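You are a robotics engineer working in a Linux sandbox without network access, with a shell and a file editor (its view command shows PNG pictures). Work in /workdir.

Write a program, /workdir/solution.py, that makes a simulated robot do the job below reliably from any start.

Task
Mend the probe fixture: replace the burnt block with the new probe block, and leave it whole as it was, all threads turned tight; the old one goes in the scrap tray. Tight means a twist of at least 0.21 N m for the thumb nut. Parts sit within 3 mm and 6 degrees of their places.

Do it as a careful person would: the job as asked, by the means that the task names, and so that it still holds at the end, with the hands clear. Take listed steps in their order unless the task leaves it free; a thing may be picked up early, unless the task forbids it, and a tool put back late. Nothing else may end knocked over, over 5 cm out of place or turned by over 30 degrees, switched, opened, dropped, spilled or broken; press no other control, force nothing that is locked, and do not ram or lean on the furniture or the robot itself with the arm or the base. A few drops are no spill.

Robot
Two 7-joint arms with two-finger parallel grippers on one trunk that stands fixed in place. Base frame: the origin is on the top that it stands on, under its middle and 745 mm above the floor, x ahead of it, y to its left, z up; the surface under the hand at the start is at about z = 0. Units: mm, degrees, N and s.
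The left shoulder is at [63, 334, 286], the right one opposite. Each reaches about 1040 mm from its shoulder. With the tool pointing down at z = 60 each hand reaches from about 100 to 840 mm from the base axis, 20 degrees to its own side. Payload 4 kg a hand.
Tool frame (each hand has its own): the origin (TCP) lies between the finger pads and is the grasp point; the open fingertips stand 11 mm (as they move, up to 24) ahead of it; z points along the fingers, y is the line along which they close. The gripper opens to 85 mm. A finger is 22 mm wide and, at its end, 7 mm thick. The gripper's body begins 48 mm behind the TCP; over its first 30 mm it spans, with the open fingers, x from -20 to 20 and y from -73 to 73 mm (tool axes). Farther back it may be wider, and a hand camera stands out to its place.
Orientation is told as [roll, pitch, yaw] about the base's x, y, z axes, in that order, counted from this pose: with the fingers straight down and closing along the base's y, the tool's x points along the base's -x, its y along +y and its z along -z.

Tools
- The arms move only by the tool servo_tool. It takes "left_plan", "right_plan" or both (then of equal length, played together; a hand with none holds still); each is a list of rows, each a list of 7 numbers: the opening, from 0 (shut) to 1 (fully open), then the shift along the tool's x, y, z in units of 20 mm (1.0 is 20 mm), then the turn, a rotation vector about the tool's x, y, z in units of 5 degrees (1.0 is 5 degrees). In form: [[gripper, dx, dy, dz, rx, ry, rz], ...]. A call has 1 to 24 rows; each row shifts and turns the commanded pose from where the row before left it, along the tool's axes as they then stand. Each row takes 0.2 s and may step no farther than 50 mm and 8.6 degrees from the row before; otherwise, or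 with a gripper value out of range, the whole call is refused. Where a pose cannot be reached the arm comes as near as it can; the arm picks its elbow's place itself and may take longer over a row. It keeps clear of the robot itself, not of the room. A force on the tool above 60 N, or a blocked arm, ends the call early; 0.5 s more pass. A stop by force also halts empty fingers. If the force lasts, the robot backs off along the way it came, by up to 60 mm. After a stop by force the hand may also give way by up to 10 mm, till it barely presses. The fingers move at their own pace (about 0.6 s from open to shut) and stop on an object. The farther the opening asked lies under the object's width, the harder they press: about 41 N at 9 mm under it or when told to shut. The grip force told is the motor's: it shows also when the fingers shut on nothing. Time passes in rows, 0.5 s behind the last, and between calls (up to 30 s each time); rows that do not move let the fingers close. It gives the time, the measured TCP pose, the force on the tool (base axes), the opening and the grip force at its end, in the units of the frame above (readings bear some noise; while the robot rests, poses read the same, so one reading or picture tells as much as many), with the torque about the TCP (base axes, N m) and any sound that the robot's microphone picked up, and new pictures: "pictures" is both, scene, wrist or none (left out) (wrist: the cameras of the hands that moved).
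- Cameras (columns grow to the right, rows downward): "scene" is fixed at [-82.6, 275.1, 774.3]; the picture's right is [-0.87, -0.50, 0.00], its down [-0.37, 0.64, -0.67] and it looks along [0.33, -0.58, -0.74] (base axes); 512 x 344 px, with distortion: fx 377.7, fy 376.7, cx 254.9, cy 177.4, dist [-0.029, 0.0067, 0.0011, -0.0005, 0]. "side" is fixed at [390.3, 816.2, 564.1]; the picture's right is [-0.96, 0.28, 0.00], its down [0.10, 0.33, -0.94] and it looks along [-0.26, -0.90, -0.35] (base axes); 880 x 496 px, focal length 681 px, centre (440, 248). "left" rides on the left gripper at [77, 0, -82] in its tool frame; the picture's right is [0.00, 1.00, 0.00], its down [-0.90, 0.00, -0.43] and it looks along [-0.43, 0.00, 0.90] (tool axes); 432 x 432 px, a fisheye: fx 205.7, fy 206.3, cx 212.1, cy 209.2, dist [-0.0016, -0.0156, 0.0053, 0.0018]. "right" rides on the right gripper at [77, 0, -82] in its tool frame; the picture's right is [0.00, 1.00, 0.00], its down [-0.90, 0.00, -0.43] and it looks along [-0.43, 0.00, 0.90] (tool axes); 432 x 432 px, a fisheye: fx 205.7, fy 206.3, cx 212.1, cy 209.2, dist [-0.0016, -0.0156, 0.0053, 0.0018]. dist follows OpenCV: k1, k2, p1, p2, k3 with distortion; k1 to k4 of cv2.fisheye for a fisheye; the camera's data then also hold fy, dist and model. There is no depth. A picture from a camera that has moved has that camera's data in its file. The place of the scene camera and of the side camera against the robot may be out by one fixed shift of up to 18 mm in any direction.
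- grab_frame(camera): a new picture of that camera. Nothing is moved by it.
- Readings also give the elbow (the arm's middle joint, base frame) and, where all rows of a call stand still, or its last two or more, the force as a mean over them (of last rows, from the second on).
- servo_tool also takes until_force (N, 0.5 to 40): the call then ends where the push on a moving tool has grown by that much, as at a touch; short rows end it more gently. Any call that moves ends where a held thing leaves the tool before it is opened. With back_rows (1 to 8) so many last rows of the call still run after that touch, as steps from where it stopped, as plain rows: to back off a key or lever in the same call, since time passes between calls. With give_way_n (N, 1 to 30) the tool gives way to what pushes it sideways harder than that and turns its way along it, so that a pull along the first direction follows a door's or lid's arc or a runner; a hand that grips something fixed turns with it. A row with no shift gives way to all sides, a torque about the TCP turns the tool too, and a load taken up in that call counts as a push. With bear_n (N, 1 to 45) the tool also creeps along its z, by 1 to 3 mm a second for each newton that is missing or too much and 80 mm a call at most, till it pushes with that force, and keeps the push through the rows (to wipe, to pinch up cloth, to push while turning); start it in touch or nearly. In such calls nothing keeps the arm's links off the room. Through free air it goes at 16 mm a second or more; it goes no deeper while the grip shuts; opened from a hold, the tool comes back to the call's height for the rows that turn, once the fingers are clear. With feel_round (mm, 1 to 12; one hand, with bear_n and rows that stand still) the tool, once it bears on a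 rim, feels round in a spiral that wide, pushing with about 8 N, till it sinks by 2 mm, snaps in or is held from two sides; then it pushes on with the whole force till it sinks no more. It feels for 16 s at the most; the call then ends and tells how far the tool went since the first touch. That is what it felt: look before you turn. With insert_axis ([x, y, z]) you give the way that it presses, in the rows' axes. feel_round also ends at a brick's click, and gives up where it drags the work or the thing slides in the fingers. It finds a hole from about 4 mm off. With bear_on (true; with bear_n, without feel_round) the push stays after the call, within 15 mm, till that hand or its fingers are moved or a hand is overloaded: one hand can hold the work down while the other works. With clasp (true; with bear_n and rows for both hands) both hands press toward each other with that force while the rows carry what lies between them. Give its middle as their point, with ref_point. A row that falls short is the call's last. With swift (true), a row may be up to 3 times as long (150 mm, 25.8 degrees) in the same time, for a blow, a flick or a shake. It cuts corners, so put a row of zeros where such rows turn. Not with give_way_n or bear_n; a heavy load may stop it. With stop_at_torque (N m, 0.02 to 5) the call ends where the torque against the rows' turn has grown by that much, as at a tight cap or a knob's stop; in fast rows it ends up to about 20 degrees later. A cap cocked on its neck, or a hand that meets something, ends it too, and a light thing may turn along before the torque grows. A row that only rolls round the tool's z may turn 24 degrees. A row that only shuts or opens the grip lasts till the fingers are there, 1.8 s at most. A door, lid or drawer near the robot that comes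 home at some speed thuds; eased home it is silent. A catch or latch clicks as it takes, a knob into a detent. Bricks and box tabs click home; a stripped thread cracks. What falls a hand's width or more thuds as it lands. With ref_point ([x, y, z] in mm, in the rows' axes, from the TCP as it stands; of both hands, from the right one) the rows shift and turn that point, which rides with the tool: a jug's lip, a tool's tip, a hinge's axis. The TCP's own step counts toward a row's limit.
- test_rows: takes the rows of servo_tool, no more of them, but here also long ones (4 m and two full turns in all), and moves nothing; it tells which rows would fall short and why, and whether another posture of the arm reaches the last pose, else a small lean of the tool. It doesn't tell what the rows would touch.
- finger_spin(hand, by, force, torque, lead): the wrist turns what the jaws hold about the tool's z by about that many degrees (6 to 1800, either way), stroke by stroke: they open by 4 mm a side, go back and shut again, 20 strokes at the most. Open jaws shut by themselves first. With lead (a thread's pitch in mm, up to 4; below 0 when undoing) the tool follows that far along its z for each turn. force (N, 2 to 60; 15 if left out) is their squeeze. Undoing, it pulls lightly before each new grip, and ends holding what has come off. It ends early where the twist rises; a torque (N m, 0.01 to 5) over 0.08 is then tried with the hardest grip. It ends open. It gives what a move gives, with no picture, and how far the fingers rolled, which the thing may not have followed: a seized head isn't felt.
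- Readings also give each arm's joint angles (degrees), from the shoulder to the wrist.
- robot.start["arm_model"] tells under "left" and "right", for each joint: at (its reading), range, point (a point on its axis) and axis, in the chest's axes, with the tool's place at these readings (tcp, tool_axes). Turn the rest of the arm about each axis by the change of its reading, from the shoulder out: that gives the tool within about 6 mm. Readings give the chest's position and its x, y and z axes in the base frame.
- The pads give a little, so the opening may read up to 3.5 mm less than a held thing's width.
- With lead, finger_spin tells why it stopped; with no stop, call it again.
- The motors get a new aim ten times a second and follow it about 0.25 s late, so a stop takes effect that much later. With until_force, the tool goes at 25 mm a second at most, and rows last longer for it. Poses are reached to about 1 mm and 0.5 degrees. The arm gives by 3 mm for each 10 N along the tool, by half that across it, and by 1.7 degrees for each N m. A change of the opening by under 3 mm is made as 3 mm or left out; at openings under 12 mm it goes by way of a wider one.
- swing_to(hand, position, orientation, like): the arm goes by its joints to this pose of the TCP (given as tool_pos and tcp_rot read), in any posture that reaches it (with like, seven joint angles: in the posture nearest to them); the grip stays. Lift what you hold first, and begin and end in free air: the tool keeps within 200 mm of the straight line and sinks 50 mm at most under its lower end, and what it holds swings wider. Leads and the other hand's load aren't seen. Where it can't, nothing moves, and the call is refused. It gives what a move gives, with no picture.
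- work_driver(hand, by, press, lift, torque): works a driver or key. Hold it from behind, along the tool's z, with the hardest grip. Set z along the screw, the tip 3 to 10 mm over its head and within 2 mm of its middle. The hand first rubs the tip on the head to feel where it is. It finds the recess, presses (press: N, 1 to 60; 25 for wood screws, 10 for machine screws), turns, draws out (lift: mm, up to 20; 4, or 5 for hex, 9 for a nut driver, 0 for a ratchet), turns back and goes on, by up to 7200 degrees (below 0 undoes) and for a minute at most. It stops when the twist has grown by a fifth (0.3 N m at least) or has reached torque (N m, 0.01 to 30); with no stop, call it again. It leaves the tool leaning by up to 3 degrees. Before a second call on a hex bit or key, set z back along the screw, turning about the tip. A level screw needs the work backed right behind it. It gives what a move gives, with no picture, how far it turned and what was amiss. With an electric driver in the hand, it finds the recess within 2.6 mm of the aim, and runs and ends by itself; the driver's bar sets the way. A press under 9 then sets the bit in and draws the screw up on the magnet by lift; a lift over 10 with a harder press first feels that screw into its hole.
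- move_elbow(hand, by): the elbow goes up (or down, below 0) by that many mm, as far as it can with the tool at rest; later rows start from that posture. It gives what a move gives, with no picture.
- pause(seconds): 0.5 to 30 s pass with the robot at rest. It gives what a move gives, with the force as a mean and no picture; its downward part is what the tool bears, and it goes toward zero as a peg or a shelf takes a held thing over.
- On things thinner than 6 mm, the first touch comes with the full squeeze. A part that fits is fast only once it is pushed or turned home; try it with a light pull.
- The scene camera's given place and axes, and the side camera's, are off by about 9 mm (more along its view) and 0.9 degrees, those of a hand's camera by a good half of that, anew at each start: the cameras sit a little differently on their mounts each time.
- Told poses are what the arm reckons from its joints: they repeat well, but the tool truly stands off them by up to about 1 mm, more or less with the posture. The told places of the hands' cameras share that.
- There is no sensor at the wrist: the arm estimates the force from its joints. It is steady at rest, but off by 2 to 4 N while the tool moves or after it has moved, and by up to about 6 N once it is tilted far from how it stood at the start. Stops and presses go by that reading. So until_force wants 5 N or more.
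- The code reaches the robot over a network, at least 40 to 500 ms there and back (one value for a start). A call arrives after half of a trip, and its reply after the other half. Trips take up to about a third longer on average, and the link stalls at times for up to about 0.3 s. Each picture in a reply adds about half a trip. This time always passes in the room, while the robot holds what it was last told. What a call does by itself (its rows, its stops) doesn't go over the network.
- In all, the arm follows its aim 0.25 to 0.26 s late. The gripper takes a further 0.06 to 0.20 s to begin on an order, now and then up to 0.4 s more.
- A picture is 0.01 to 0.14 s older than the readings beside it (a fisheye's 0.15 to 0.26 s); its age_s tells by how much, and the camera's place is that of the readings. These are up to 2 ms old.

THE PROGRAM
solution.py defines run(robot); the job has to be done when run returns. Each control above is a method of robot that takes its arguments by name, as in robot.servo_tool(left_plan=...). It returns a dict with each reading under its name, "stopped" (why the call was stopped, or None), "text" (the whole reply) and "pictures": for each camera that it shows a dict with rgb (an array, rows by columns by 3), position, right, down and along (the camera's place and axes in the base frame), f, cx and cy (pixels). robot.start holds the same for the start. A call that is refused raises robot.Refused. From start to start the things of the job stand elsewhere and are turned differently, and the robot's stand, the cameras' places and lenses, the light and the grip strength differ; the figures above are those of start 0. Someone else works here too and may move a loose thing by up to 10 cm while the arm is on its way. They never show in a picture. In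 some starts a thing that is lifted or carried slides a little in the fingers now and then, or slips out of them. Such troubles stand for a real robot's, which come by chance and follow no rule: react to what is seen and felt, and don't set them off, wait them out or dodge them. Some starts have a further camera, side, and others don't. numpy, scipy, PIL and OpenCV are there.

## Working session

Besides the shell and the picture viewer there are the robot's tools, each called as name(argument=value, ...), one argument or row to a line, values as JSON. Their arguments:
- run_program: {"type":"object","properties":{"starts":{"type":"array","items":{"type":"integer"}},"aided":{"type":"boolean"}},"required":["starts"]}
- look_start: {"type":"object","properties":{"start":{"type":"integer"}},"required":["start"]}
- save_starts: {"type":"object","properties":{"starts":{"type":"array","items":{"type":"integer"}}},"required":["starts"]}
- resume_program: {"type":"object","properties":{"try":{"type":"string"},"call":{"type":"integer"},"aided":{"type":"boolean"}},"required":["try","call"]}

Start 0 reads:
time: 0.0
left_tool_pos: [459.0, -24.0, 371.4]
left_tcp_rot: [0.0, 0.0, 0.0]
left_wrist_force: [0.0, 0.0, 0.0]
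left_ft_torque: [0.0, 0.0, 0.0]
left_grip_width: 85.2
left_grasp_force: 0.0
left_joint angles: [36.1, 32.4, -11.9, 51.0, 6.4, 97.1, 134.6]
left_elbow: [245.0, 202.0, 642.1]
right_tool_pos: [424.9, -469.1, 302.4]
right_tcp_rot: [0.0, 0.0, 0.0]
right_wrist_force: [0.0, 0.0, 0.0]
right_ft_torque: [0.0, 0.0, 0.0]
right_grip_width: 85.2
right_grasp_force: 0.0
right_joint angles: [15.1, 14.3, 46.4, 94.9, -10.7, 75.4, -146.9]
right_elbow: [167.1, -309.0, 692.0]
chest position: [0.1, -0.1, 285.8]
chest axes: [[1.0, 0.0004, 0.0], [-0.0004, 1.0, 0.0], [0.0, 0.0, 1.0]]
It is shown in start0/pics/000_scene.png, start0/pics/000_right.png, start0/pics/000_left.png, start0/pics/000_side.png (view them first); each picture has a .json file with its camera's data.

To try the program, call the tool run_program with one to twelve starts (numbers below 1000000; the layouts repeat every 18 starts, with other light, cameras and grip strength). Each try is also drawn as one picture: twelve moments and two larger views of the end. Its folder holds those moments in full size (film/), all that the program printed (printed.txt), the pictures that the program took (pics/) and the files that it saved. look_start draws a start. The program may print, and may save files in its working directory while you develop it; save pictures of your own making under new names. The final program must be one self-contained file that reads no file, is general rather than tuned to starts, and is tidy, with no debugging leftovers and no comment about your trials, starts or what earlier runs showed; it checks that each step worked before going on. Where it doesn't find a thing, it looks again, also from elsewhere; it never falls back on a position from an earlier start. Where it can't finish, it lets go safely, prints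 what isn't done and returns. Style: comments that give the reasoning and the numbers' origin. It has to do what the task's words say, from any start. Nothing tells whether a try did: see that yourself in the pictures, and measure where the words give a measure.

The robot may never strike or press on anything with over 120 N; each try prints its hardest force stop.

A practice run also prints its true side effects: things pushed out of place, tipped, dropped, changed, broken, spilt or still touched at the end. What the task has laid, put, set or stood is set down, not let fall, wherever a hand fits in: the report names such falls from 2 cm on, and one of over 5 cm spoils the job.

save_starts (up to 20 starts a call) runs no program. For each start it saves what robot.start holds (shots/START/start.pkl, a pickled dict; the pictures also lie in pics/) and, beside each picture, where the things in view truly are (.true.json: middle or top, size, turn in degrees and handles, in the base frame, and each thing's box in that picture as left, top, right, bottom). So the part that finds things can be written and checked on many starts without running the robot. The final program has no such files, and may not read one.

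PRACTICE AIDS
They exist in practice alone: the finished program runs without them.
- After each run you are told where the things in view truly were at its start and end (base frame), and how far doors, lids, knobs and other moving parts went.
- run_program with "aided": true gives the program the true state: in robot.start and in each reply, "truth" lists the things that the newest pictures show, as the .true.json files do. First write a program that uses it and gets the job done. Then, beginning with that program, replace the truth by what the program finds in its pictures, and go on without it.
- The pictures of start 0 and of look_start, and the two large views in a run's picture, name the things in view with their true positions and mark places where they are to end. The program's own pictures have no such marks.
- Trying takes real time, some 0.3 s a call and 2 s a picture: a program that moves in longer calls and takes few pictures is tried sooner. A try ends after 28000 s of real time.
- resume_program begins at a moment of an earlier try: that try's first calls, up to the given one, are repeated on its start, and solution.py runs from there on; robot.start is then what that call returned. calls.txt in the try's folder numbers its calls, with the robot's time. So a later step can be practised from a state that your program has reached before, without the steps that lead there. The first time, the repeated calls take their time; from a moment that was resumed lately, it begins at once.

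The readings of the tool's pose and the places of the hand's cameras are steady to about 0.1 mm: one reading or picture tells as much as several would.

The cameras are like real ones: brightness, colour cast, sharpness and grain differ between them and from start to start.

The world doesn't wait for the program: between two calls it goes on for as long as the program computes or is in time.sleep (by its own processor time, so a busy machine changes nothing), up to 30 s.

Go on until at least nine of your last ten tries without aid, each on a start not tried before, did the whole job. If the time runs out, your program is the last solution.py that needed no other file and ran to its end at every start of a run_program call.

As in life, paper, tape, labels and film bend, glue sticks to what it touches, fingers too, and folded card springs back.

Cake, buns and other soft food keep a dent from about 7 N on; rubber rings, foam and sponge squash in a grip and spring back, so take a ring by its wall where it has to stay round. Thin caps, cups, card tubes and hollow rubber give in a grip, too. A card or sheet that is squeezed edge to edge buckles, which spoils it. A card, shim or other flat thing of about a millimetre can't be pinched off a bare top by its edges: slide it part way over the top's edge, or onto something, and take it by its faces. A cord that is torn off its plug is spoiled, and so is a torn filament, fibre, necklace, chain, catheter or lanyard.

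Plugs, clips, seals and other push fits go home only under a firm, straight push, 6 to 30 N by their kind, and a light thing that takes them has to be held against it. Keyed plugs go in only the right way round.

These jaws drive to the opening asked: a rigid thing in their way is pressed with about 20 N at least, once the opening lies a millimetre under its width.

```bash
cd /workdir; ls -laR . | head -50; for f in start0/pics/*.json; do echo $f; cat $f; echo; done
```

```text
.:
total 16
drwxr-xr-x  4 agent agent 4096 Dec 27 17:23 .
drwxr-xr-x 22 root  root  4096 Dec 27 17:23 ..
drwxr-xr-x  2 agent agent 4096 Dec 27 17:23 pics
drwxr-xr-x  3 agent agent 4096 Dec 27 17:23 start0

./pics:
total 8
drwxr-xr-x 2 agent agent 4096 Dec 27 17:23 .
drwxr-xr-x 4 agent agent 4096 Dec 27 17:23 ..

./start0:
total 12
drwxr-xr-x 3 agent agent 4096 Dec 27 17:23 .
drwxr-xr-x 4 agent agent 4096 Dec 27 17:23 ..
drwxr-xr-x 2 agent agent 4096 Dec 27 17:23 pics

./start0/pics:
total 1328
drwxr-xr-x 2 agent agent   4096 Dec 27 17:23 .
drwxr-xr-x 3 agent agent   4096 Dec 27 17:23 ..
-rw-r--r-- 1 agent agent    267 Jan  1  1970 000_left.json
-rw-r--r-- 1 agent agent 262735 Jan  1  1970 000_left.png
-rw-r--r-- 1 agent agent    268 Jan  1  1970 000_right.json
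-rw-r--r-- 1 agent agent 286821 Jan  1  1970 000_right.png
-rw-r--r-- 1 agent agent    273 Jan  1  1970 000_scene.json
-rw-r--r-- 1 agent agent 293171 Jan  1  1970 000_scene.png
-rw-r--r-- 1 agent agent    193 Jan  1  1970 000_side.json
-rw-r--r-- 1 agent agent 480003 Jan  1  1970 000_side.png
start0/pics/000_left.json
{"position": [382.2, -24.1, 452.8], "right": [-0.0025, 1.0, 0.0007], "down": [0.902, 0.0019, 0.4317], "along": [0.4317, 0.0017, -0.902], "f": 205.7, "cx": 212.1, "cy": 209.2, "fy": 206.3, "dist": [-0.0016, -0.0156, 0.0053, 0.0018], "model": "fisheye", "age_s": 0.187}
start0/pics/000_right.json
{"position": [348.0, -469.0, 383.6], "right": [-0.0015, 1.0, 0.0006], "down": [0.9019, 0.0011, 0.432], "along": [0.432, 0.0012, -0.9019], "f": 205.7, "cx": 212.1, "cy": 209.2, "fy": 206.3, "dist": [-0.0016, -0.0156, 0.0053, 0.0018], "model": "fisheye", "age_s": 0.213}
start0/pics/000_scene.json
{"position": [-82.6, 275.1, 774.3], "right": [-0.8688, -0.4952, 0.0], "down": [-0.3667, 0.6433, -0.6721], "along": [0.3328, -0.5839, -0.7405], "f": 377.7, "cx": 254.9, "cy": 177.4, "fy": 376.7, "dist": [-0.029, 0.0067, 0.0011, -0.0005, 0], "model": "radial", "age_s": 0.13}
start0/pics/000_side.json
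{"position": [390.3, 816.2, 564.1], "right": [-0.9609, 0.277, 0.0], "down": [0.0964, 0.3343, -0.9375], "along": [-0.2597, -0.9008, -0.3479], "f": 681.4, "cx": 440.0, "cy": 248.0, "age_s": 0.14}
```

View /workdir/start0/pics/000_scene.png

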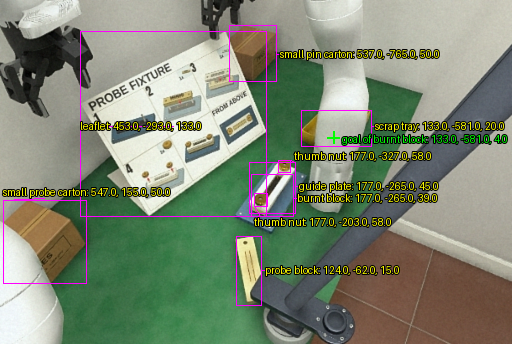

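View /workdir/start0/pics/000_right.png

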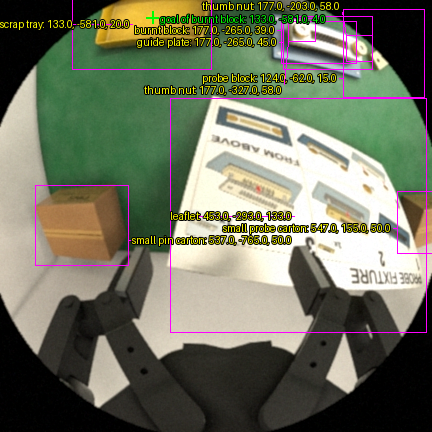

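View /workdir/start0/pics/000_left.png

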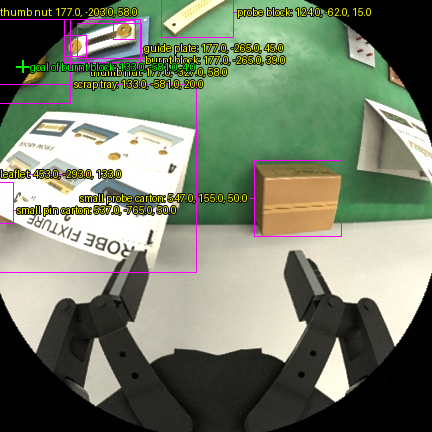

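View /workdir/start0/pics/000_side.png

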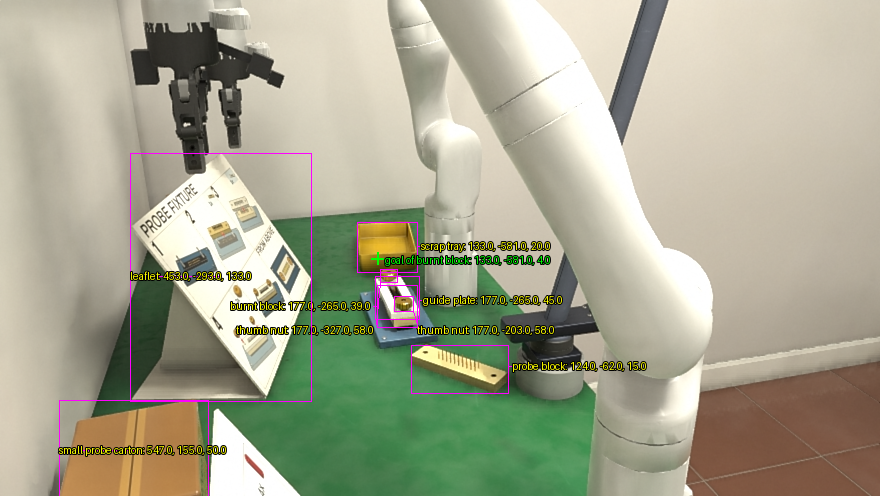

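save_starts(
  starts=[0,1,2,3,4,5,6,7,8,9,10,11,12,13,14,15,16,17],
)

```text
shots/0: start.pkl, pics/000_scene.true.json, pics/000_right.true.json, pics/000_left.true.json, pics/000_side.true.json
shots/1: start.pkl, pics/000_scene.true.json, pics/000_right.true.json, pics/000_left.true.json, pics/000_side.true.json
shots/2: start.pkl, pics/000_scene.true.json, pics/000_right.true.json, pics/000_left.true.json, pics/000_side.true.json
shots/3: start.pkl, pics/000_scene.true.json, pics/000_right.true.json, pics/000_left.true.json, pics/000_side.true.json
shots/4: start.pkl, pics/000_scene.true.json, pics/000_right.true.json, pics/000_left.true.json, pics/000_side.true.json
shots/5: start.pkl, pics/000_scene.true.json, pics/000_right.true.json, pics/000_left.true.json, pics/000_side.true.json
shots/6: start.pkl, pics/000_scene.true.json, pics/000_right.true.json, pics/000_left.true.json, pics/000_side.true.json
shots/7: start.pkl, pics/000_scene.true.json, pics/000_right.true.json, pics/000_left.true.json, pics/000_side.true.json
shots/8: start.pkl, pics/000_scene.true.json, pics/000_right.true.json, pics/000_left.true.json, pics/000_side.true.json
shots/9: start.pkl, pics/000_scene.true.json, pics/000_right.true.json, pics/000_left.true.json, pics/000_side.true.json
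shots/10: start.pkl, pics/000_scene.true.json, pics/000_right.true.json, pics/000_left.true.json, pics/000_side.true.json
shots/11: start.pkl, pics/000_scene.true.json, pics/000_right.true.json, pics/000_left.true.json, pics/000_side.true.json
shots/12: start.pkl, pics/000_scene.true.json, pics/000_right.true.json, pics/000_left.true.json, pics/000_side.true.json
shots/13: start.pkl, pics/000_scene.true.json, pics/000_right.true.json, pics/000_left.true.json, pics/000_side.true.json
shots/14: start.pkl, pics/000_scene.true.json, pics/000_right.true.json, pics/000_left.true.json, pics/000_side.true.json
shots/15: start.pkl, pics/000_scene.true.json, pics/000_right.true.json, pics/000_left.true.json, pics/000_side.true.json
shots/16: start.pkl, pics/000_scene.true.json, pics/000_right.true.json, pics/000_left.true.json, pics/000_side.true.json
shots/17: start.pkl, pics/000_scene.true.json, pics/000_right.true.json, pics/000_left.true.json, pics/000_side.true.json
```

```bash
cd /workdir; ls -R shots | head -40; nproc; free -g; python3 -c "import cv2, scipy, numpy; print(cv2.__version__, scipy.__version__, numpy.__version__)"; python3 --version; pip list 2>/dev/null
```

```text
shots:
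0
1
10
11
12
13
14
15
16
17
2
3
4
5
6
7
8
9

shots/0:
pics
start.pkl

shots/0/pics:
000_left.json
000_left.png
000_left.true.json
000_right.json
000_right.png
000_right.true.json
000_scene.json
000_scene.png
000_scene.true.json
000_side.json
000_side.png
000_side.true.json

shots/1:
pics
2
               total        used        free      shared  buff/cache   available
Mem:               3           0           3           0           0           3
Swap:              0           0           0
4.12.0 1.16.1 2.3.5
Python 3.13.15
```

```bash
cd /workdir; python3 -c "
import json,glob
for s in range(18):
    d={}
    for f in glob.glob(f'shots/{s}/pics/*.true.json'):
        j=json.load(open(f))
        if isinstance(j,dict): j=j.get('things',j)
        for t in j:
            d[json.dumps({k:v for k,v in t.items() if k!='box'})]=1
    print(s)
    for k in sorted(d): print('   ',k)
    if s>1: break
"
```

```text
0
    {"name": "burnt block", "centre": [177.0, -265.0, 39.0], "size": [150.0, 40.0, 30.0], "yaw": -90.0, "tilt": 0, "foot_top_z": [24.0, 54.0]}
    {"name": "guide plate", "centre": [177.0, -265.0, 45.0], "size": [150.0, 48.0, 10.0], "yaw": -90.0, "tilt": 0, "foot_top_z": [40.0, 50.0]}
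    {"name": "leaflet", "centre": [453.0, -293.0, 133.0], "size": [420.0, 193.0, 265.0], "yaw": -104.0, "tilt": 0, "foot_top_z": [0.0, 265.0]}
    {"name": "probe block", "centre": [124.0, -62.0, 15.0], "size": [150.0, 40.0, 30.0], "yaw": -50.0, "tilt": 0, "foot_top_z": [0.0, 30.0]}
    {"name": "scrap tray", "centre": [133.0, -581.0, 20.0], "size": [200.0, 120.0, 40.0], "yaw": -98.0, "tilt": 0, "foot_top_z": [0.0, 40.0]}
    {"name": "scrap tray", "top": [133.0, -581.0, 4.0], "size": [188.0, 108.0], "yaw": -98.0}
    {"name": "small pin carton", "centre": [537.0, -765.0, 50.0], "size": [180.0, 130.0, 100.0], "yaw": -89.0, "tilt": 0, "foot_top_z": [0.0, 100.0]}
    {"name": "small probe carton", "centre": [547.0, 155.0, 50.0], "size": [180.0, 130.0, 100.0], "yaw": -86.0, "tilt": 0, "foot_top_z": [0.0, 100.0]}
    {"name": "thumb nut", "centre": [177.0, -203.0, 58.0], "size": [30.0, 30.0, 16.0], "yaw": -90.0, "tilt": 0, "foot_top_z": [50.0, 66.0]}
    {"name": "thumb nut", "centre": [177.0, -327.0, 58.0], "size": [30.0, 30.0, 16.0], "yaw": -90.0, "tilt": 0, "foot_top_z": [50.0, 66.0]}
1
    {"name": "burnt block", "centre": [177.0, -265.0, 39.0], "size": [150.0, 40.0, 30.0], "yaw": -90.0, "tilt": 0, "foot_top_z": [24.0, 54.0]}
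    {"name": "guide plate", "centre": [177.0, -265.0, 45.0], "size": [150.0, 48.0, 10.0], "yaw": -90.0, "tilt": 0, "foot_top_z": [40.0, 50.0]}
    {"name": "leaflet", "centre": [371.0, -310.0, 133.0], "size": [420.0, 193.0, 265.0], "yaw": -81.0, "tilt": 0, "foot_top_z": [0.0, 265.0]}
    {"name": "probe block", "centre": [152.0, 46.0, 15.0], "size": [150.0, 40.0, 30.0], "yaw": 51.0, "tilt": 0, "foot_top_z": [0.0, 30.0]}
    {"name": "scrap tray", "top": [129.0, -573.0, 4.0], "size": [188.0, 108.0], "yaw": -62.0}
    {"name": "small pin carton", "centre": [537.0, -765.0, 50.0], "size": [180.0, 130.0, 100.0], "yaw": -89.0, "tilt": 0, "foot_top_z": [0.0, 100.0]}
    {"name": "small probe carton", "centre": [547.0, 155.0, 50.0], "size": [180.0, 130.0, 100.0], "yaw": -86.0, "tilt": 0, "foot_top_z": [0.0, 100.0]}
    {"name": "thumb nut", "centre": [177.0, -203.0, 58.0], "size": [30.0, 30.0, 16.0], "yaw": -90.0, "tilt": 0, "foot_top_z": [50.0, 66.0]}
    {"name": "thumb nut", "centre": [177.0, -327.0, 58.0], "size": [30.0, 30.0, 16.0], "yaw": -90.0, "tilt": 0, "foot_top_z": [50.0, 66.0]}
2
    {"name": "burnt block", "centre": [177.0, -165.0, 39.0], "size": [150.0, 40.0, 30.0], "yaw": -90.0, "tilt": 0, "foot_top_z": [24.0, 54.0]}
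    {"name": "guide plate", "centre": [177.0, -165.0, 45.0], "size": [150.0, 48.0, 10.0], "yaw": -90.0, "tilt": 0, "foot_top_z": [40.0, 50.0]}
    {"name": "leaflet", "centre": [470.0, -124.0, 133.0], "size": [420.0, 193.0, 265.0], "yaw": -94.0, "tilt": 0, "foot_top_z": [0.0, 265.0]}
    {"name": "probe block", "centre": [154.0, 152.0, 15.0], "size": [150.0, 40.0, 30.0], "yaw": -4.0, "tilt": 0, "foot_top_z": [0.0, 30.0]}
    {"name": "scrap tray", "centre": [226.0, -447.0, 20.0], "size": [200.0, 120.0, 40.0], "yaw": -59.0, "tilt": 0, "foot_top_z": [0.0, 40.0]}
    {"name": "scrap tray", "top": [226.0, -447.0, 4.0], "size": [188.0, 108.0], "yaw": -59.0}
    {"name": "small pin carton", "centre": [537.0, -665.0, 50.0], "size": [180.0, 130.0, 100.0], "yaw": -89.0, "tilt": 0, "foot_top_z": [0.0, 100.0]}
    {"name": "small probe carton", "centre": [547.0, 255.0, 50.0], "size": [180.0, 130.0, 100.0], "yaw": -86.0, "tilt": 0, "foot_top_z": [0.0, 100.0]}
    {"name": "thumb nut", "centre": [177.0, -103.0, 58.0], "size": [30.0, 30.0, 16.0], "yaw": -90.0, "tilt": 0, "foot_top_z": [50.0, 66.0]}
    {"name": "thumb nut", "centre": [177.0, -227.0, 58.0], "size": [30.0, 30.0, 16.0], "yaw": -90.0, "tilt": 0, "foot_top_z": [50.0, 66.0]}
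```

```bash
cd /workdir; cat > tabl.py <<'E'
import json,glob,pickle,sys
def truth(s):
    d={}
    for f in glob.glob(f'shots/{s}/pics/*.true.json'):
        j=json.load(open(f))['things']
        for t in j:
            if 'centre' in t: d[(t['name'],tuple(t['centre']))]=t
    return d
if __name__=='__main__':
  for s in map(int,sys.argv[1:]):
    d=truth(s); st=pickle.load(open(f'shots/{s}/start.pkl','rb'))
    print(s, 'L',st['left_tool_pos'],st['left_tcp_rot'],'R',st['right_tool_pos'],st['right_tcp_rot'],'scene',st['pictures']['scene']['position'],st['pictures']['scene']['along'], list(st['pictures']), st['chest position'])
    print('    ',' | '.join(f"{k[0]} {[int(x) for x in k[1]]} {int(t['yaw'])}" for k,t in sorted(d.items()) if k[0] not in('guide plate',)))
E
python3 tabl.py $(seq 0 17)
python3 -c "
from PIL import Image
W=Image.new('RGB',(512*3,344*3))
for k in range(2):
  for i in range(9):
    W.paste(Image.open(f'shots/{k*9+i}/pics/000_scene.png'),(512*(i%3),344*(i//3)))
  W.save(f'pics/m{k}.png')
"
```

```text
0 L [459.0, -24.0, 371.4] [0.0, 0.0, 0.0] R [424.9, -469.1, 302.4] [0.0, 0.0, 0.0] scene [-82.6 275.1 774.3] [ 0.3328 -0.5839 -0.7405] ['scene', 'right', 'left', 'side'] [0.1, -0.1, 285.8]
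     burnt block [177, -265, 39] -90 | leaflet [453, -293, 133] -104 | probe block [124, -62, 15] -50 | scrap tray [133, -581, 20] -98 | small pin carton [537, -765, 50] -89 | small probe carton [547, 155, 50] -86 | thumb nut [177, -327, 58] -90 | thumb nut [177, -203, 58] -90
1 L [451.7, -86.9, 294.1] [0.0, 0.0, 0.0] R [428.9, -457.9, 344.2] [-0.1, -0.1, 0.1] scene [ 493.4 -747.8  844.3] [-0.4482  0.3657 -0.8157] ['scene', 'right', 'left', 'side'] [0.0, -0.0, 285.9]
     burnt block [177, -265, 39] -90 | leaflet [371, -310, 133] -81 | probe block [152, 46, 15] 51 | small pin carton [537, -765, 50] -89 | small probe carton [547, 155, 50] -86 | thumb nut [177, -327, 58] -90 | thumb nut [177, -203, 58] -90
2 L [458.0, -38.4, 371.5] [0.0, 0.0, 0.0] R [432.9, -462.1, 263.0] [0.0, 0.0, 0.0] scene [-45.9 293.6 894. ] [ 0.2294 -0.4716 -0.8514] ['scene', 'right', 'left', 'side'] [0.1, -0.0, 285.9]
     burnt block [177, -165, 39] -90 | leaflet [470, -124, 133] -94 | probe block [154, 152, 15] -4 | scrap tray [226, -447, 20] -59 | small pin carton [537, -665, 50] -89 | small probe carton [547, 255, 50] -86 | thumb nut [177, -227, 58] -90 | thumb nut [177, -103, 58] -90
3 L [455.2, -64.2, 371.6] [0.0, 0.0, 0.0] R [423.1, -491.4, 352.7] [-0.1, 0.2, 0.1] scene [-48.  198.7 836.1] [ 0.2956 -0.5432 -0.7858] ['scene', 'right', 'left', 'side'] [0.1, 0.1, 285.9]
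     burnt block [177, -265, 39] -90 | leaflet [404, -191, 133] -109 | probe block [94, -112, 15] 10 | small pin carton [537, -765, 50] -89 | small probe carton [547, 155, 50] -86 | thumb nut [177, -327, 58] -90 | thumb nut [177, -203, 58] -90
4 L [434.5, 497.8, 343.3] [-0.1, 0.0, 0.0] R [375.6, 19.3, 319.2] [-0.1, 0.0, -0.1] scene [-265.3 -327.4  845.2] [ 0.4593  0.5242 -0.7171] ['scene', 'right', 'left', 'side'] [0.0, -0.1, 285.9]
     burnt block [177, 135, 39] -90 | leaflet [467, 78, 133] -102 | probe block [250, 361, 15] -3 | scrap tray [118, -132, 20] -93 | small probe carton [547, 555, 50] -86 | thumb nut [177, 73, 58] -90 | thumb nut [177, 197, 58] -90
5 L [534.7, -94.0, 275.0] [0.0, 0.0, 0.0] R [387.4, -560.4, 372.0] [-0.1, -0.1, -0.2] scene [-515.3  699.1 1168.4] [ 0.4498 -0.6301 -0.6329] ['scene', 'right', 'left', 'side'] [0.1, 0.1, 285.9]
     burnt block [177, -265, 39] -90 | leaflet [366, -341, 133] -85 | probe block [161, -26, 15] -169 | scrap tray [162, -571, 20] -89 | small pin carton [537, -765, 50] -89 | small probe carton [547, 155, 50] -86 | thumb nut [177, -327, 58] -90 | thumb nut [177, -203, 58] -90
6 L [457.2, -44.1, 371.8] [0.0, 0.0, 0.0] R [415.6, -627.1, 269.9] [0.0, 0.0, 0.0] scene [-334.1  465.9  963.2] [ 0.4219 -0.6193 -0.6621] ['scene', 'right', 'left', 'side'] [0.0, -0.2, 286.0]
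     burnt block [177, -265, 39] -90 | leaflet [458, -246, 133] -88 | probe block [195, -42, 15] 168 | scrap tray [124, -571, 20] -89 | small pin carton [537, -765, 50] -89 | small probe carton [547, 155, 50] -86 | thumb nut [177, -327, 58] -90 | thumb nut [177, -203, 58] -90
7 L [454.4, -71.3, 371.9] [0.0, 0.0, 0.0] R [470.9, -596.1, 292.2] [0.0, 0.1, 0.0] scene [-188.5  323.2  642.3] [ 0.4389 -0.6958 -0.5686] ['scene', 'right', 'left', 'side'] [-0.1, 0.3, 285.7]
     burnt block [177, -265, 39] -90 | leaflet [386, -303, 133] -94 | probe block [61, -188, 15] 51 | scrap tray [152, -532, 20] -67 | small pin carton [537, -765, 50] -89 | small probe carton [547, 155, 50] -86 | thumb nut [177, -327, 58] -90 | thumb nut [177, -203, 58] -90
8 L [452.7, -79.1, 340.3] [0.0, 0.0, 0.0] R [475.9, -581.3, 269.5] [0.0, -0.1, 0.0] scene [-444.4  535.9 1035.9] [ 0.4527 -0.5531 -0.6994] ['scene', 'right', 'left', 'side'] [-0.1, -0.0, 285.8]
     burnt block [177, -65, 39] -90 | leaflet [372, 10, 133] -73 | probe block [46, 114, 15] -166 | scrap tray [197, -371, 20] -95 | small pin carton [537, -565, 50] -89 | thumb nut [177, -127, 58] -90 | thumb nut [177, -3, 58] -90
9 L [542.2, 33.9, 309.1] [-0.1, 0.0, 0.0] R [441.7, -391.3, 314.5] [-0.1, -0.1, 0.1] scene [-490.6 1121.1 1085.6] [ 0.4241 -0.7038 -0.5699] ['scene', 'right', 'left', 'side'] [0.1, -0.2, 285.8]
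     burnt block [127, -15, 39] -90 | leaflet [346, 55, 133] -103 | probe block [73, 166, 15] 47 | scrap tray [212, -315, 20] -103 | small pin carton [487, -515, 50] -89 | thumb nut [127, -77, 58] -90 | thumb nut [127, 47, 58] -90
10 L [460.2, -4.4, 372.4] [-0.1, -0.1, 0.0] R [444.9, -516.5, 299.0] [0.0, 0.1, -0.1] scene [-29.3 250.6 819.3] [ 0.3054 -0.5655 -0.7661] ['scene', 'right', 'left', 'side'] [0.2, -0.0, 285.8]
     burnt block [177, -265, 39] -90 | leaflet [426, -348, 133] -107 | probe block [154, -67, 15] 30 | scrap tray [151, -542, 20] -122 | small pin carton [537, -765, 50] -89 | small probe carton [547, 155, 50] -86 | thumb nut [177, -327, 58] -90 | thumb nut [177, -203, 58] -90
11 L [409.7, 570.2, 311.7] [0.0, 0.1, -0.1] R [375.9, 12.0, 337.7] [0.0, 0.0, 0.0] scene [143.4 934.5 670.1] [ 0.1205 -0.8347 -0.5373] ['scene', 'right', 'left', 'side'] [-0.1, 0.1, 285.9]
     burnt block [177, 135, 39] -90 | leaflet [460, 163, 133] -85 | long red sleeve [129, 729, 20] -90 | long red sleeve [129, 761, 20] -90 | long red sleeve [165, 729, 20] -90 | long red sleeve [165, 761, 20] -90 | probe block [289, 281, 15] -77 | scrap tray [212, -124, 20] -54 | small probe carton [547, 555, 50] -86 | thumb nut [177, 73, 58] -90 | thumb nut [177, 197, 58] -90
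12 L [541.7, -45.5, 289.1] [0.0, 0.0, -0.1] R [409.6, -598.1, 345.9] [0.0, 0.0, 0.0] scene [100.1 278.1 776.1] [ 0.1203 -0.6777 -0.7254] ['scene', 'right', 'left', 'side'] [0.0, -0.0, 285.8]
     burnt block [177, -265, 39] -90 | leaflet [468, -223, 133] -108 | probe block [181, -94, 15] -47 | scrap tray [154, -584, 20] -105 | small pin carton [537, -765, 50] -89 | small probe carton [547, 155, 50] -86 | thumb nut [177, -327, 58] -90 | thumb nut [177, -203, 58] -90
13 L [543.0, -25.7, 302.2] [0.0, 0.1, 0.0] R [389.5, -537.8, 301.2] [0.0, 0.1, 0.0] scene [-18.  302.5 861. ] [ 0.1454 -0.5648 -0.8123] ['scene', 'right', 'left', 'side'] [-0.0, -0.0, 285.9]
     burnt block [177, -265, 39] -90 | leaflet [464, -203, 133] -92 | probe block [107, 60, 15] -96 | scrap tray [105, -561, 20] -105 | small pin carton [537, -765, 50] -89 | small probe carton [547, 155, 50] -86 | thumb nut [177, -327, 58] -90 | thumb nut [177, -203, 58] -90
14 L [389.7, 547.9, 363.3] [0.0, 0.0, 0.0] R [376.0, 14.6, 266.0] [0.0, 0.0, 0.0] scene [-158.4 -346.9  933.1] [ 0.327  0.535 -0.779] ['scene', 'right', 'left', 'side'] [0.1, -0.0, 285.8]
     burnt block [177, 135, 39] -90 | leaflet [466, 73, 133] -81 | long red sleeve [165, 729, 20] -90 | probe block [53, 207, 15] 138 | scrap tray [149, -130, 20] -87 | small probe carton [547, 555, 50] -86 | thumb nut [177, 73, 58] -90 | thumb nut [177, 197, 58] -90
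15 L [413.3, 471.7, 329.8] [0.1, 0.0, 0.0] R [374.2, 40.7, 347.1] [0.0, 0.0, 0.0] scene [157.9 883.8 606.1] [ 0.0869 -0.8188 -0.5674] ['scene', 'right', 'left', 'side'] [0.3, -0.2, 285.7]
     burnt block [177, 135, 39] -90 | leaflet [470, 173, 133] -84 | probe block [225, 391, 15] -62 | scrap tray [182, -114, 20] -68 | small probe carton [547, 555, 50] -86 | thumb nut [177, 73, 58] -90 | thumb nut [177, 197, 58] -90
16 L [536.9, -83.4, 287.1] [0.0, 0.0, 0.1] R [421.8, -644.2, 268.0] [0.0, 0.0, 0.0] scene [128.2 346.1 718.3] [-0.0097 -0.7247 -0.689 ] ['scene', 'right', 'left', 'side'] [-0.1, 0.1, 285.8]
     burnt block [177, -265, 39] -90 | leaflet [360, -364, 133] -85 | probe block [122, -80, 15] 56 | scrap tray [83, -564, 20] -85 | small pin carton [537, -765, 50] -89 | small probe carton [547, 155, 50] -86 | thumb nut [177, -327, 58] -90 | thumb nut [177, -203, 58] -90
17 L [540.8, -50.4, 290.9] [0.0, 0.1, 0.0] R [455.6, -607.4, 300.4] [0.0, 0.0, 0.0] scene [-292.5   69.2  812.5] [ 0.5026 -0.4491 -0.7387] ['scene', 'right', 'left', 'side'] [0.2, 0.1, 285.8]
     burnt block [177, -265, 39] -90 | leaflet [418, -399, 133] -82 | probe block [309, -54, 15] -150 | small pin carton [537, -765, 50] -89 | small probe carton [547, 155, 50] -86 | thumb nut [177, -327, 58] -90 | thumb nut [177, -203, 58] -90
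```

View /workdir/pics/m0.png

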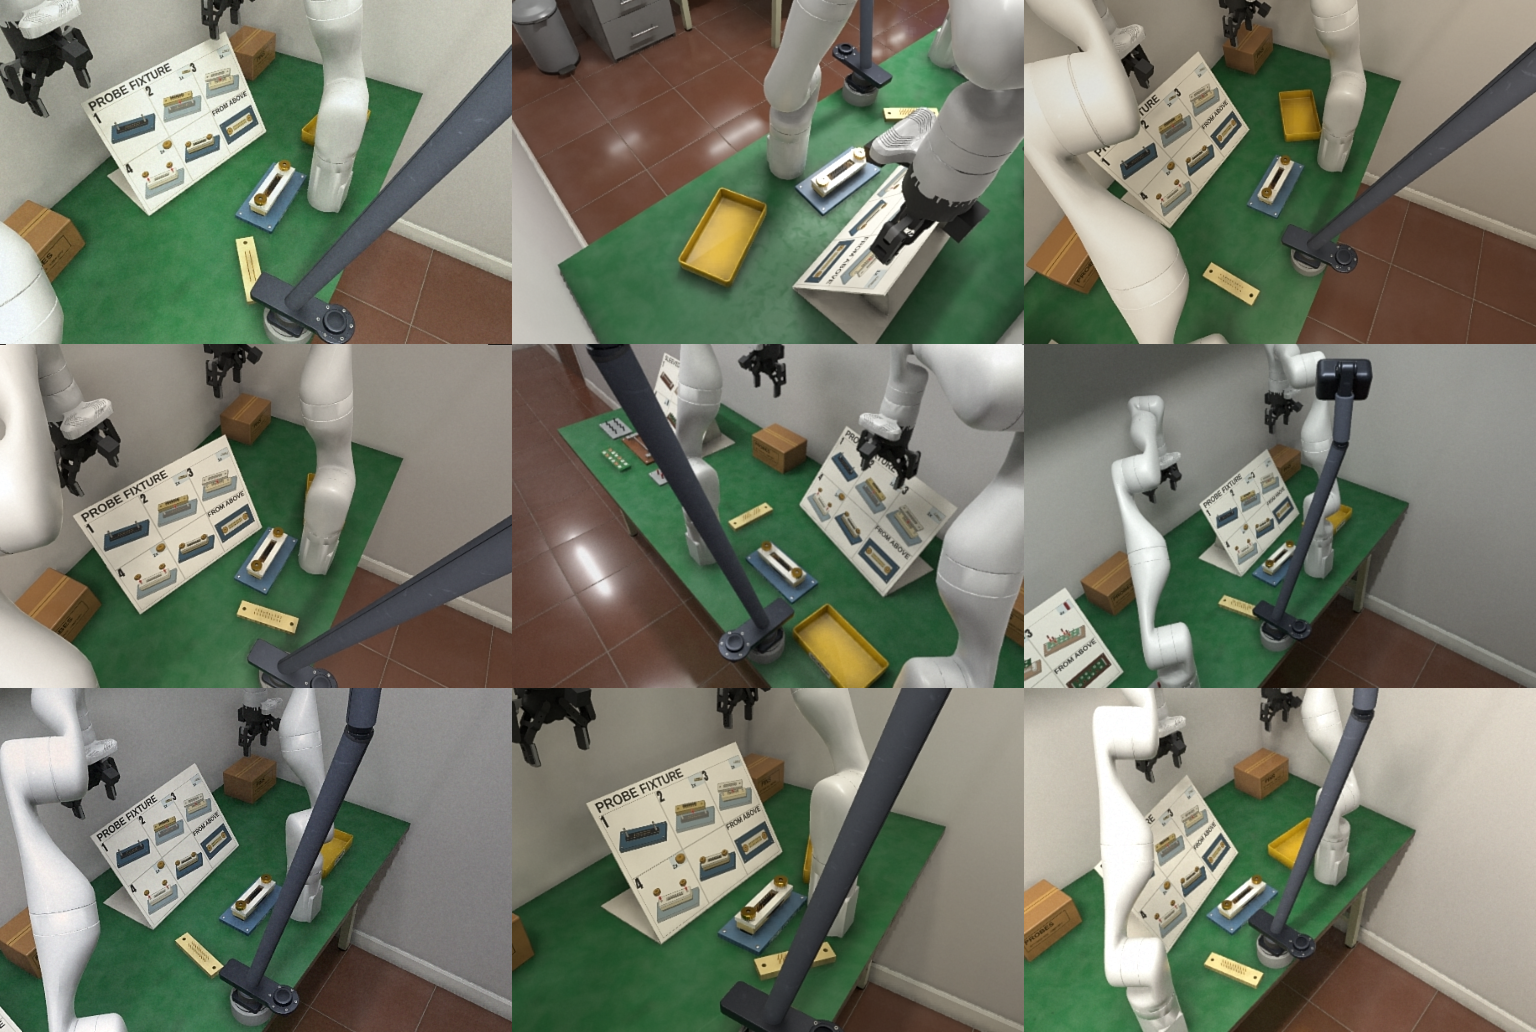

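View /workdir/pics/m1.png

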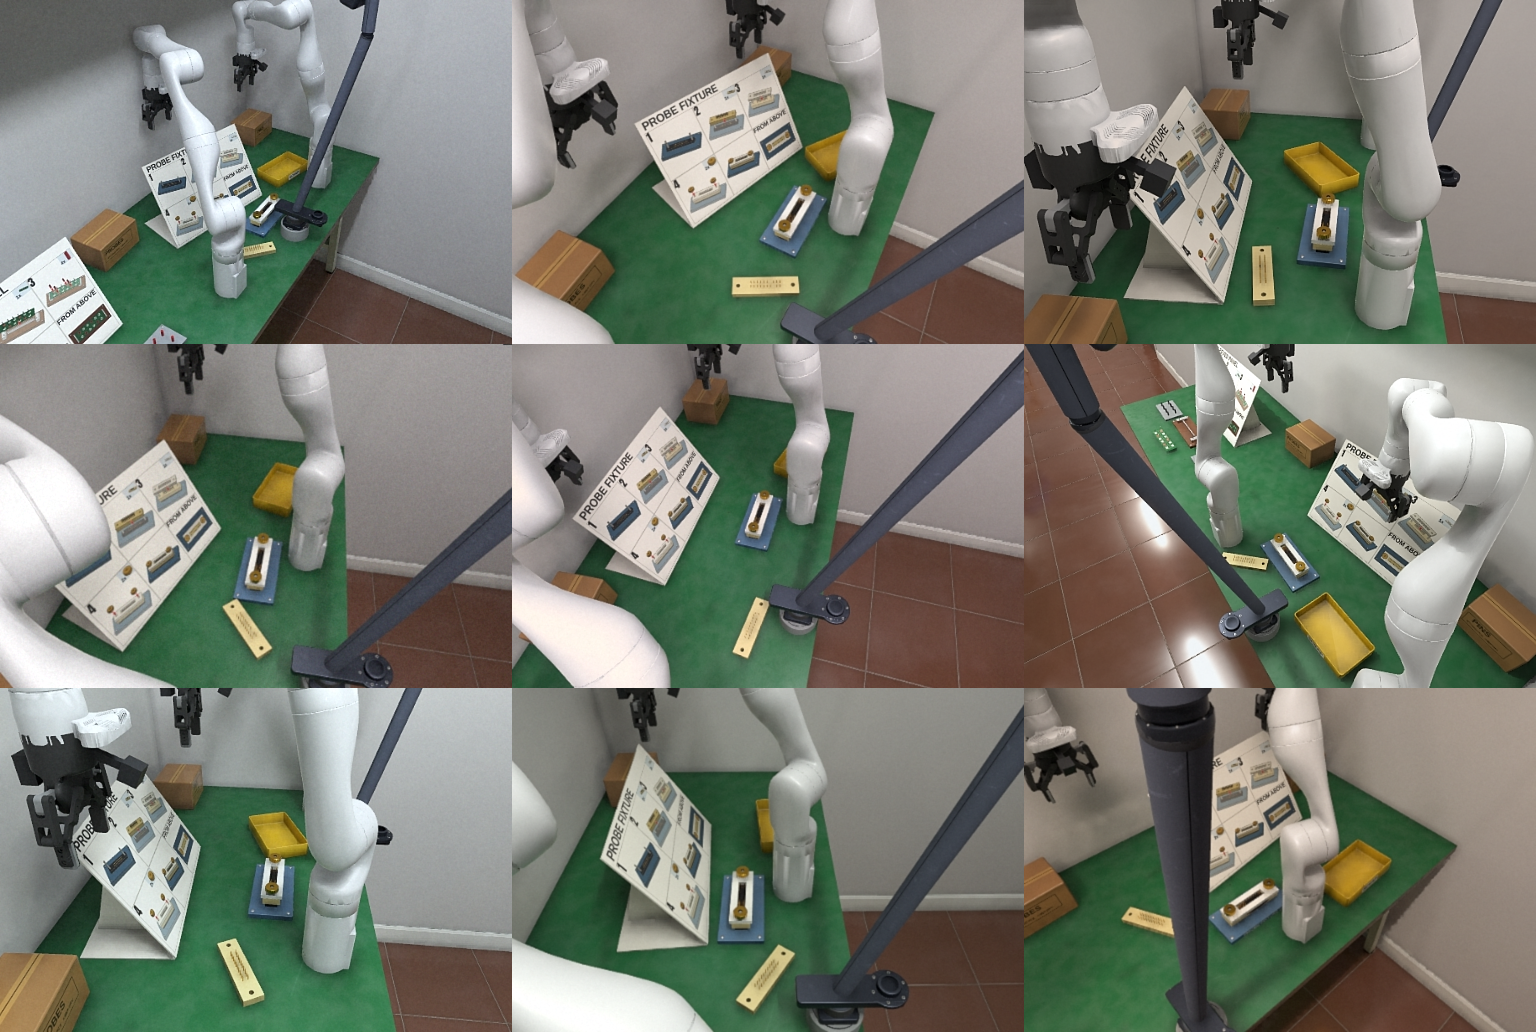

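```bash
cd /workdir; cat > devlib.py <<'E'
import numpy as np, pickle, time
from scipy.spatial.transform import Rotation as Rot
R0=np.diag([-1.,1.,-1.])
def rpy2R(r): return Rot.from_euler('xyz',r,degrees=True).as_matrix()@R0
def R2rpy(R): return Rot.from_matrix(R@R0).as_euler('xyz',degrees=True)
class Dev:
    def __init__(s,robot):
        s.r=robot; s.last=robot.start; s.grip={'left':1.,'right':1.}; s.n=0
    def pose(s,h): return np.array(s.last[h+'_tool_pos'],float), rpy2R(s.last[h+'_tcp_rot'])
    def rows(s,h,p1,R1,step=40,ang=7,g=None,start=None):
        p,R=start or s.pose(h); g=s.grip[h] if g is None else g
        p1=np.array(p1,float)
        rv=Rot.from_matrix(R.T@R1).as_rotvec()
        n=max(1,int(np.ceil(max(np.linalg.norm(p1-p)/step,np.degrees(np.linalg.norm(rv))/ang))))
        out=[]; Rc=R
        for i in range(n):
            d=Rc.T@((p1-p)/n)
            out.append([g,*(d/20),*(np.degrees(rv/n)/5)])
            Rc=Rc@Rot.from_rotvec(rv/n).as_matrix()
        return [[float(x) for x in r] for r in out]
    def show(s,h,tag=''):
        l=s.last
        print(tag,h,'t',l['time'],l[h+'_tool_pos'],l[h+'_tcp_rot'],'F',l[h+'_wrist_force'],'T',l[h+'_ft_torque'],'w',l[h+'_grip_width'],l[h+'_grasp_force'],'q',l[h+'_joint angles'],'el',l[h+'_elbow'],'stop',l['stopped'])
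    def go(s,h,p1,rpy=None,g=None,step=40,ang=7,**kw):
        R1=s.pose(h)[1] if rpy is None else (rpy2R(rpy) if np.ndim(rpy)==1 else rpy)
        if g is not None: s.grip[h]=g
        rows=s.rows(h,p1,R1,step,ang)
        for i in range(0,len(rows),24):
            s.last=s.r.servo_tool(**{h+'_plan':rows[i:i+24]},**kw)
            if s.last['stopped']: break
        s.show(h,'go')
        return s.last
    def setgrip(s,h,g,n=4):
        s.grip[h]=g
        s.last=s.r.servo_tool(**{h+'_plan':[[g,0,0,0,0,0,0]]*n}); s.show(h,'grip'); return s.last
    def pic(s,c,name=None):
        r=s.r.grab_frame(camera=c); p=r['pictures'][c]
        name=name or f'p{s.n:03d}'; s.n+=1
        pickle.dump((p,{k:v for k,v in s.last.items() if k!='pictures'}),open(name+'.pkl','wb'))
        return p
E
cat > solution.py <<'E'
import sys; sys.path.insert(0,'/workdir')
from devlib import *
def run(robot):
    import os; print(os.getcwd(), [a for a in dir(robot) if not a.startswith('_')])
    d=Dev(robot)
    h='left'
    d.go(h,[250,-24,371]); print(d.last['text']); print(list(d.last))
    d.go(h,[250,-60,200]); d.pic(h)
    d.go(h,[190,-60,100]); d.pic(h)
    d.go(h,[190,-100,200],[0,0,-45]); d.pic(h)
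    d.go(h,[177,-200,180],[0,0,-90]); d.pic(h)
    d.go(h,[177,-265,130],[0,0,-90]); d.pic(h)
    d.go(h,[177,-203,100],[0,0,-90]); d.pic(h)
    d.go(h,[177,-203,200],[0,0,-90]); 
    d.go(h,[230,-203,200],[0,0,-30]); d.pic(h)
    d.go(h,[280,-250,250],[0,-20,-10]); d.pic(h)
    d.pic('side'); d.pic('scene')
E
```

```text
(no output)
```

run_program(
  starts=[0],
)

```text
start 0: the program ran to its end; ended at 17 s after 20 calls; force stops 0; side effects: none; picture: runs/002_start0/film.png
truly, at the start (base frame, mm): probe block middle [124.0, -62.0, 15.0], turned -50.0 degrees; guide plate middle [177.0, -265.0, 45.0], turned -90.0 degrees; thumb nut middle [177.0, -203.0, 58.0], turned -90.0 degrees; thumb nut middle [177.0, -327.0, 58.0], turned -90.0 degrees; burnt block middle [177.0, -265.0, 39.0], turned -90.0 degrees; scrap tray top [133.0, -581.0, 4.0], turned -98.0 degrees; leaflet middle [453.0, -293.0, 133.0], turned -104.0 degrees; small probe carton middle [547.0, 155.0, 50.0], turned -86.0 degrees; small pin carton middle [537.0, -765.0, 50.0], turned -89.0 degrees; scrap tray middle [133.0, -581.0, 20.0], turned -98.0 degrees
truly, at the end (base frame, mm): probe block middle [124.0, -62.0, 15.0], turned -50.0 degrees; guide plate middle [177.0, -265.0, 45.0], turned -90.0 degrees; thumb nut middle [177.0, -203.0, 58.0], turned -90.0 degrees; thumb nut middle [177.0, -327.0, 58.0], turned -90.0 degrees; burnt block middle [177.0, -265.0, 39.0], turned -90.0 degrees; scrap tray top [133.0, -581.0, 4.0], turned -98.0 degrees; leaflet middle [453.0, -293.0, 133.0], turned -104.0 degrees; small pin carton middle [537.0, -765.0, 50.0], turned -89.0 degrees; scrap tray middle [133.0, -581.0, 20.0], turned -98.0 degrees
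e: [0.0, 0.0, 0.0]
right_ft_torque: [0.01, 0.0, 0.0]
right_grip_width: 85.2
right_grasp_force: 0.1
right_joint angles: [15.1, 14.4, 46.3, 94.9, -10.7, 75.4, -146.9]
right_elbow: [167.1, -309.0, 692.0]
left joints allow a turn about the tool's z of: [60.0, -300.0]
chest position: [0.1, -0.1, 285.8]
chest axes: [[1.0, 0.0, 0.0], [0.0, 1.0, 0.0], [0.0, 0.0, 1.0]]
['stopped', 'text', 'time', 'left_tool_pos', 'left_tcp_rot', 'left_wrist_force', 'left_ft_torque', 'left_grip_width', 'left_grasp_force', 'left_joint angles', 'left_elbow', 'right_tool_pos', 'right_tcp_rot', 'right_wrist_force', 'right_ft_torque', 'right_grip_width', 'right_grasp_force', 'right_joint angles', 'right_elbow', "left joints allow a turn about the tool's z of", 'chest position', 'chest axes', 'pictures']
go left t 3.4 [249.6, -61.1, 200.4] [0.1, 0.0, 0.0] F [0.3, -0.3, -0.9] T [-0.16, -0.03, 0.07] w 85.2 0.0 q [51.8, 24.5, -17.2, 97.4, 8.2, 59.5, 108.2] el [171.1, 197.9, 669.0] stop None
go left t 4.6 [189.9, -60.3, 99.3] [0.1, -0.1, 0.0] F [0.8, -0.4, -1.8] T [-0.09, 0.06, -0.13] w 85.2 0.1 q [61.1, 31.1, -14.6, 109.8, 11.7, 40.6, 97.3] el [169.1, 144.2, 646.9] stop None
go left t 6.7 [190.0, -99.6, 201.0] [-0.4, -0.2, -45.0] F [0.7, -1.2, 0.2] T [0.01, 0.13, -0.1] w 85.2 0.0 q [51.9, 28.2, -31.0, 94.7, 15.9, 61.3, 137.4] el [186.0, 180.1, 658.1] stop None
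go left t 8.8 [177.2, -199.6, 178.9] [0.1, 0.3, -90.2] F [0.1, -0.6, -1.0] T [-0.09, -0.08, -0.01] w 85.2 0.2 q [56.8, 44.0, -39.9, 75.6, 28.2, 70.6, 172.1] el [223.9, 91.9, 591.9] stop None
go left t 10.2 [176.6, -264.7, 129.1] [0.0, 0.2, -90.0] F [-0.6, 0.0, -1.3] T [-0.17, -0.09, -0.07] w 85.2 0.0 q [62.8, 54.5, -37.3, 62.9, 31.3, 72.1, 172.6] el [221.1, 30.0, 534.0] stop None
go left t 11.3 [177.3, -203.2, 100.7] [-0.2, -0.3, -89.9] F [-0.6, -1.7, -1.1] T [0.31, -0.06, -0.12] w 85.2 0.1 q [57.1, 49.5, -38.0, 81.1, 32.3, 60.2, 168.6] el [237.9, 66.9, 561.8] stop None
go left t 12.6 [176.8, -202.7, 200.4] [0.2, -0.1, -90.0] F [-2.3, -1.9, -2.4] T [0.23, -0.24, -0.13] w 85.2 0.0 q [56.8, 42.8, -40.5, 73.4, 27.7, 73.2, 172.6] el [221.1, 96.9, 596.9] stop None
go left t 15.0 [229.9, -203.1, 199.1] [0.3, 0.2, -30.0] F [-3.4, -0.3, 0.8] T [-0.08, -0.41, -0.08] w 85.2 0.1 q [58.7, 41.9, -26.8, 69.6, 18.4, 72.9, 125.0] el [210.0, 95.0, 601.0] stop None
go left t 16.8 [280.2, -250.5, 250.3] [-0.4, -20.0, -9.7] F [1.2, -2.0, 0.1] T [0.14, 0.14, -0.06] w 85.2 0.1 q [71.0, 40.3, -14.7, 63.3, 29.7, 72.8, 100.2] el [153.1, 76.0, 608.0] stop None
```

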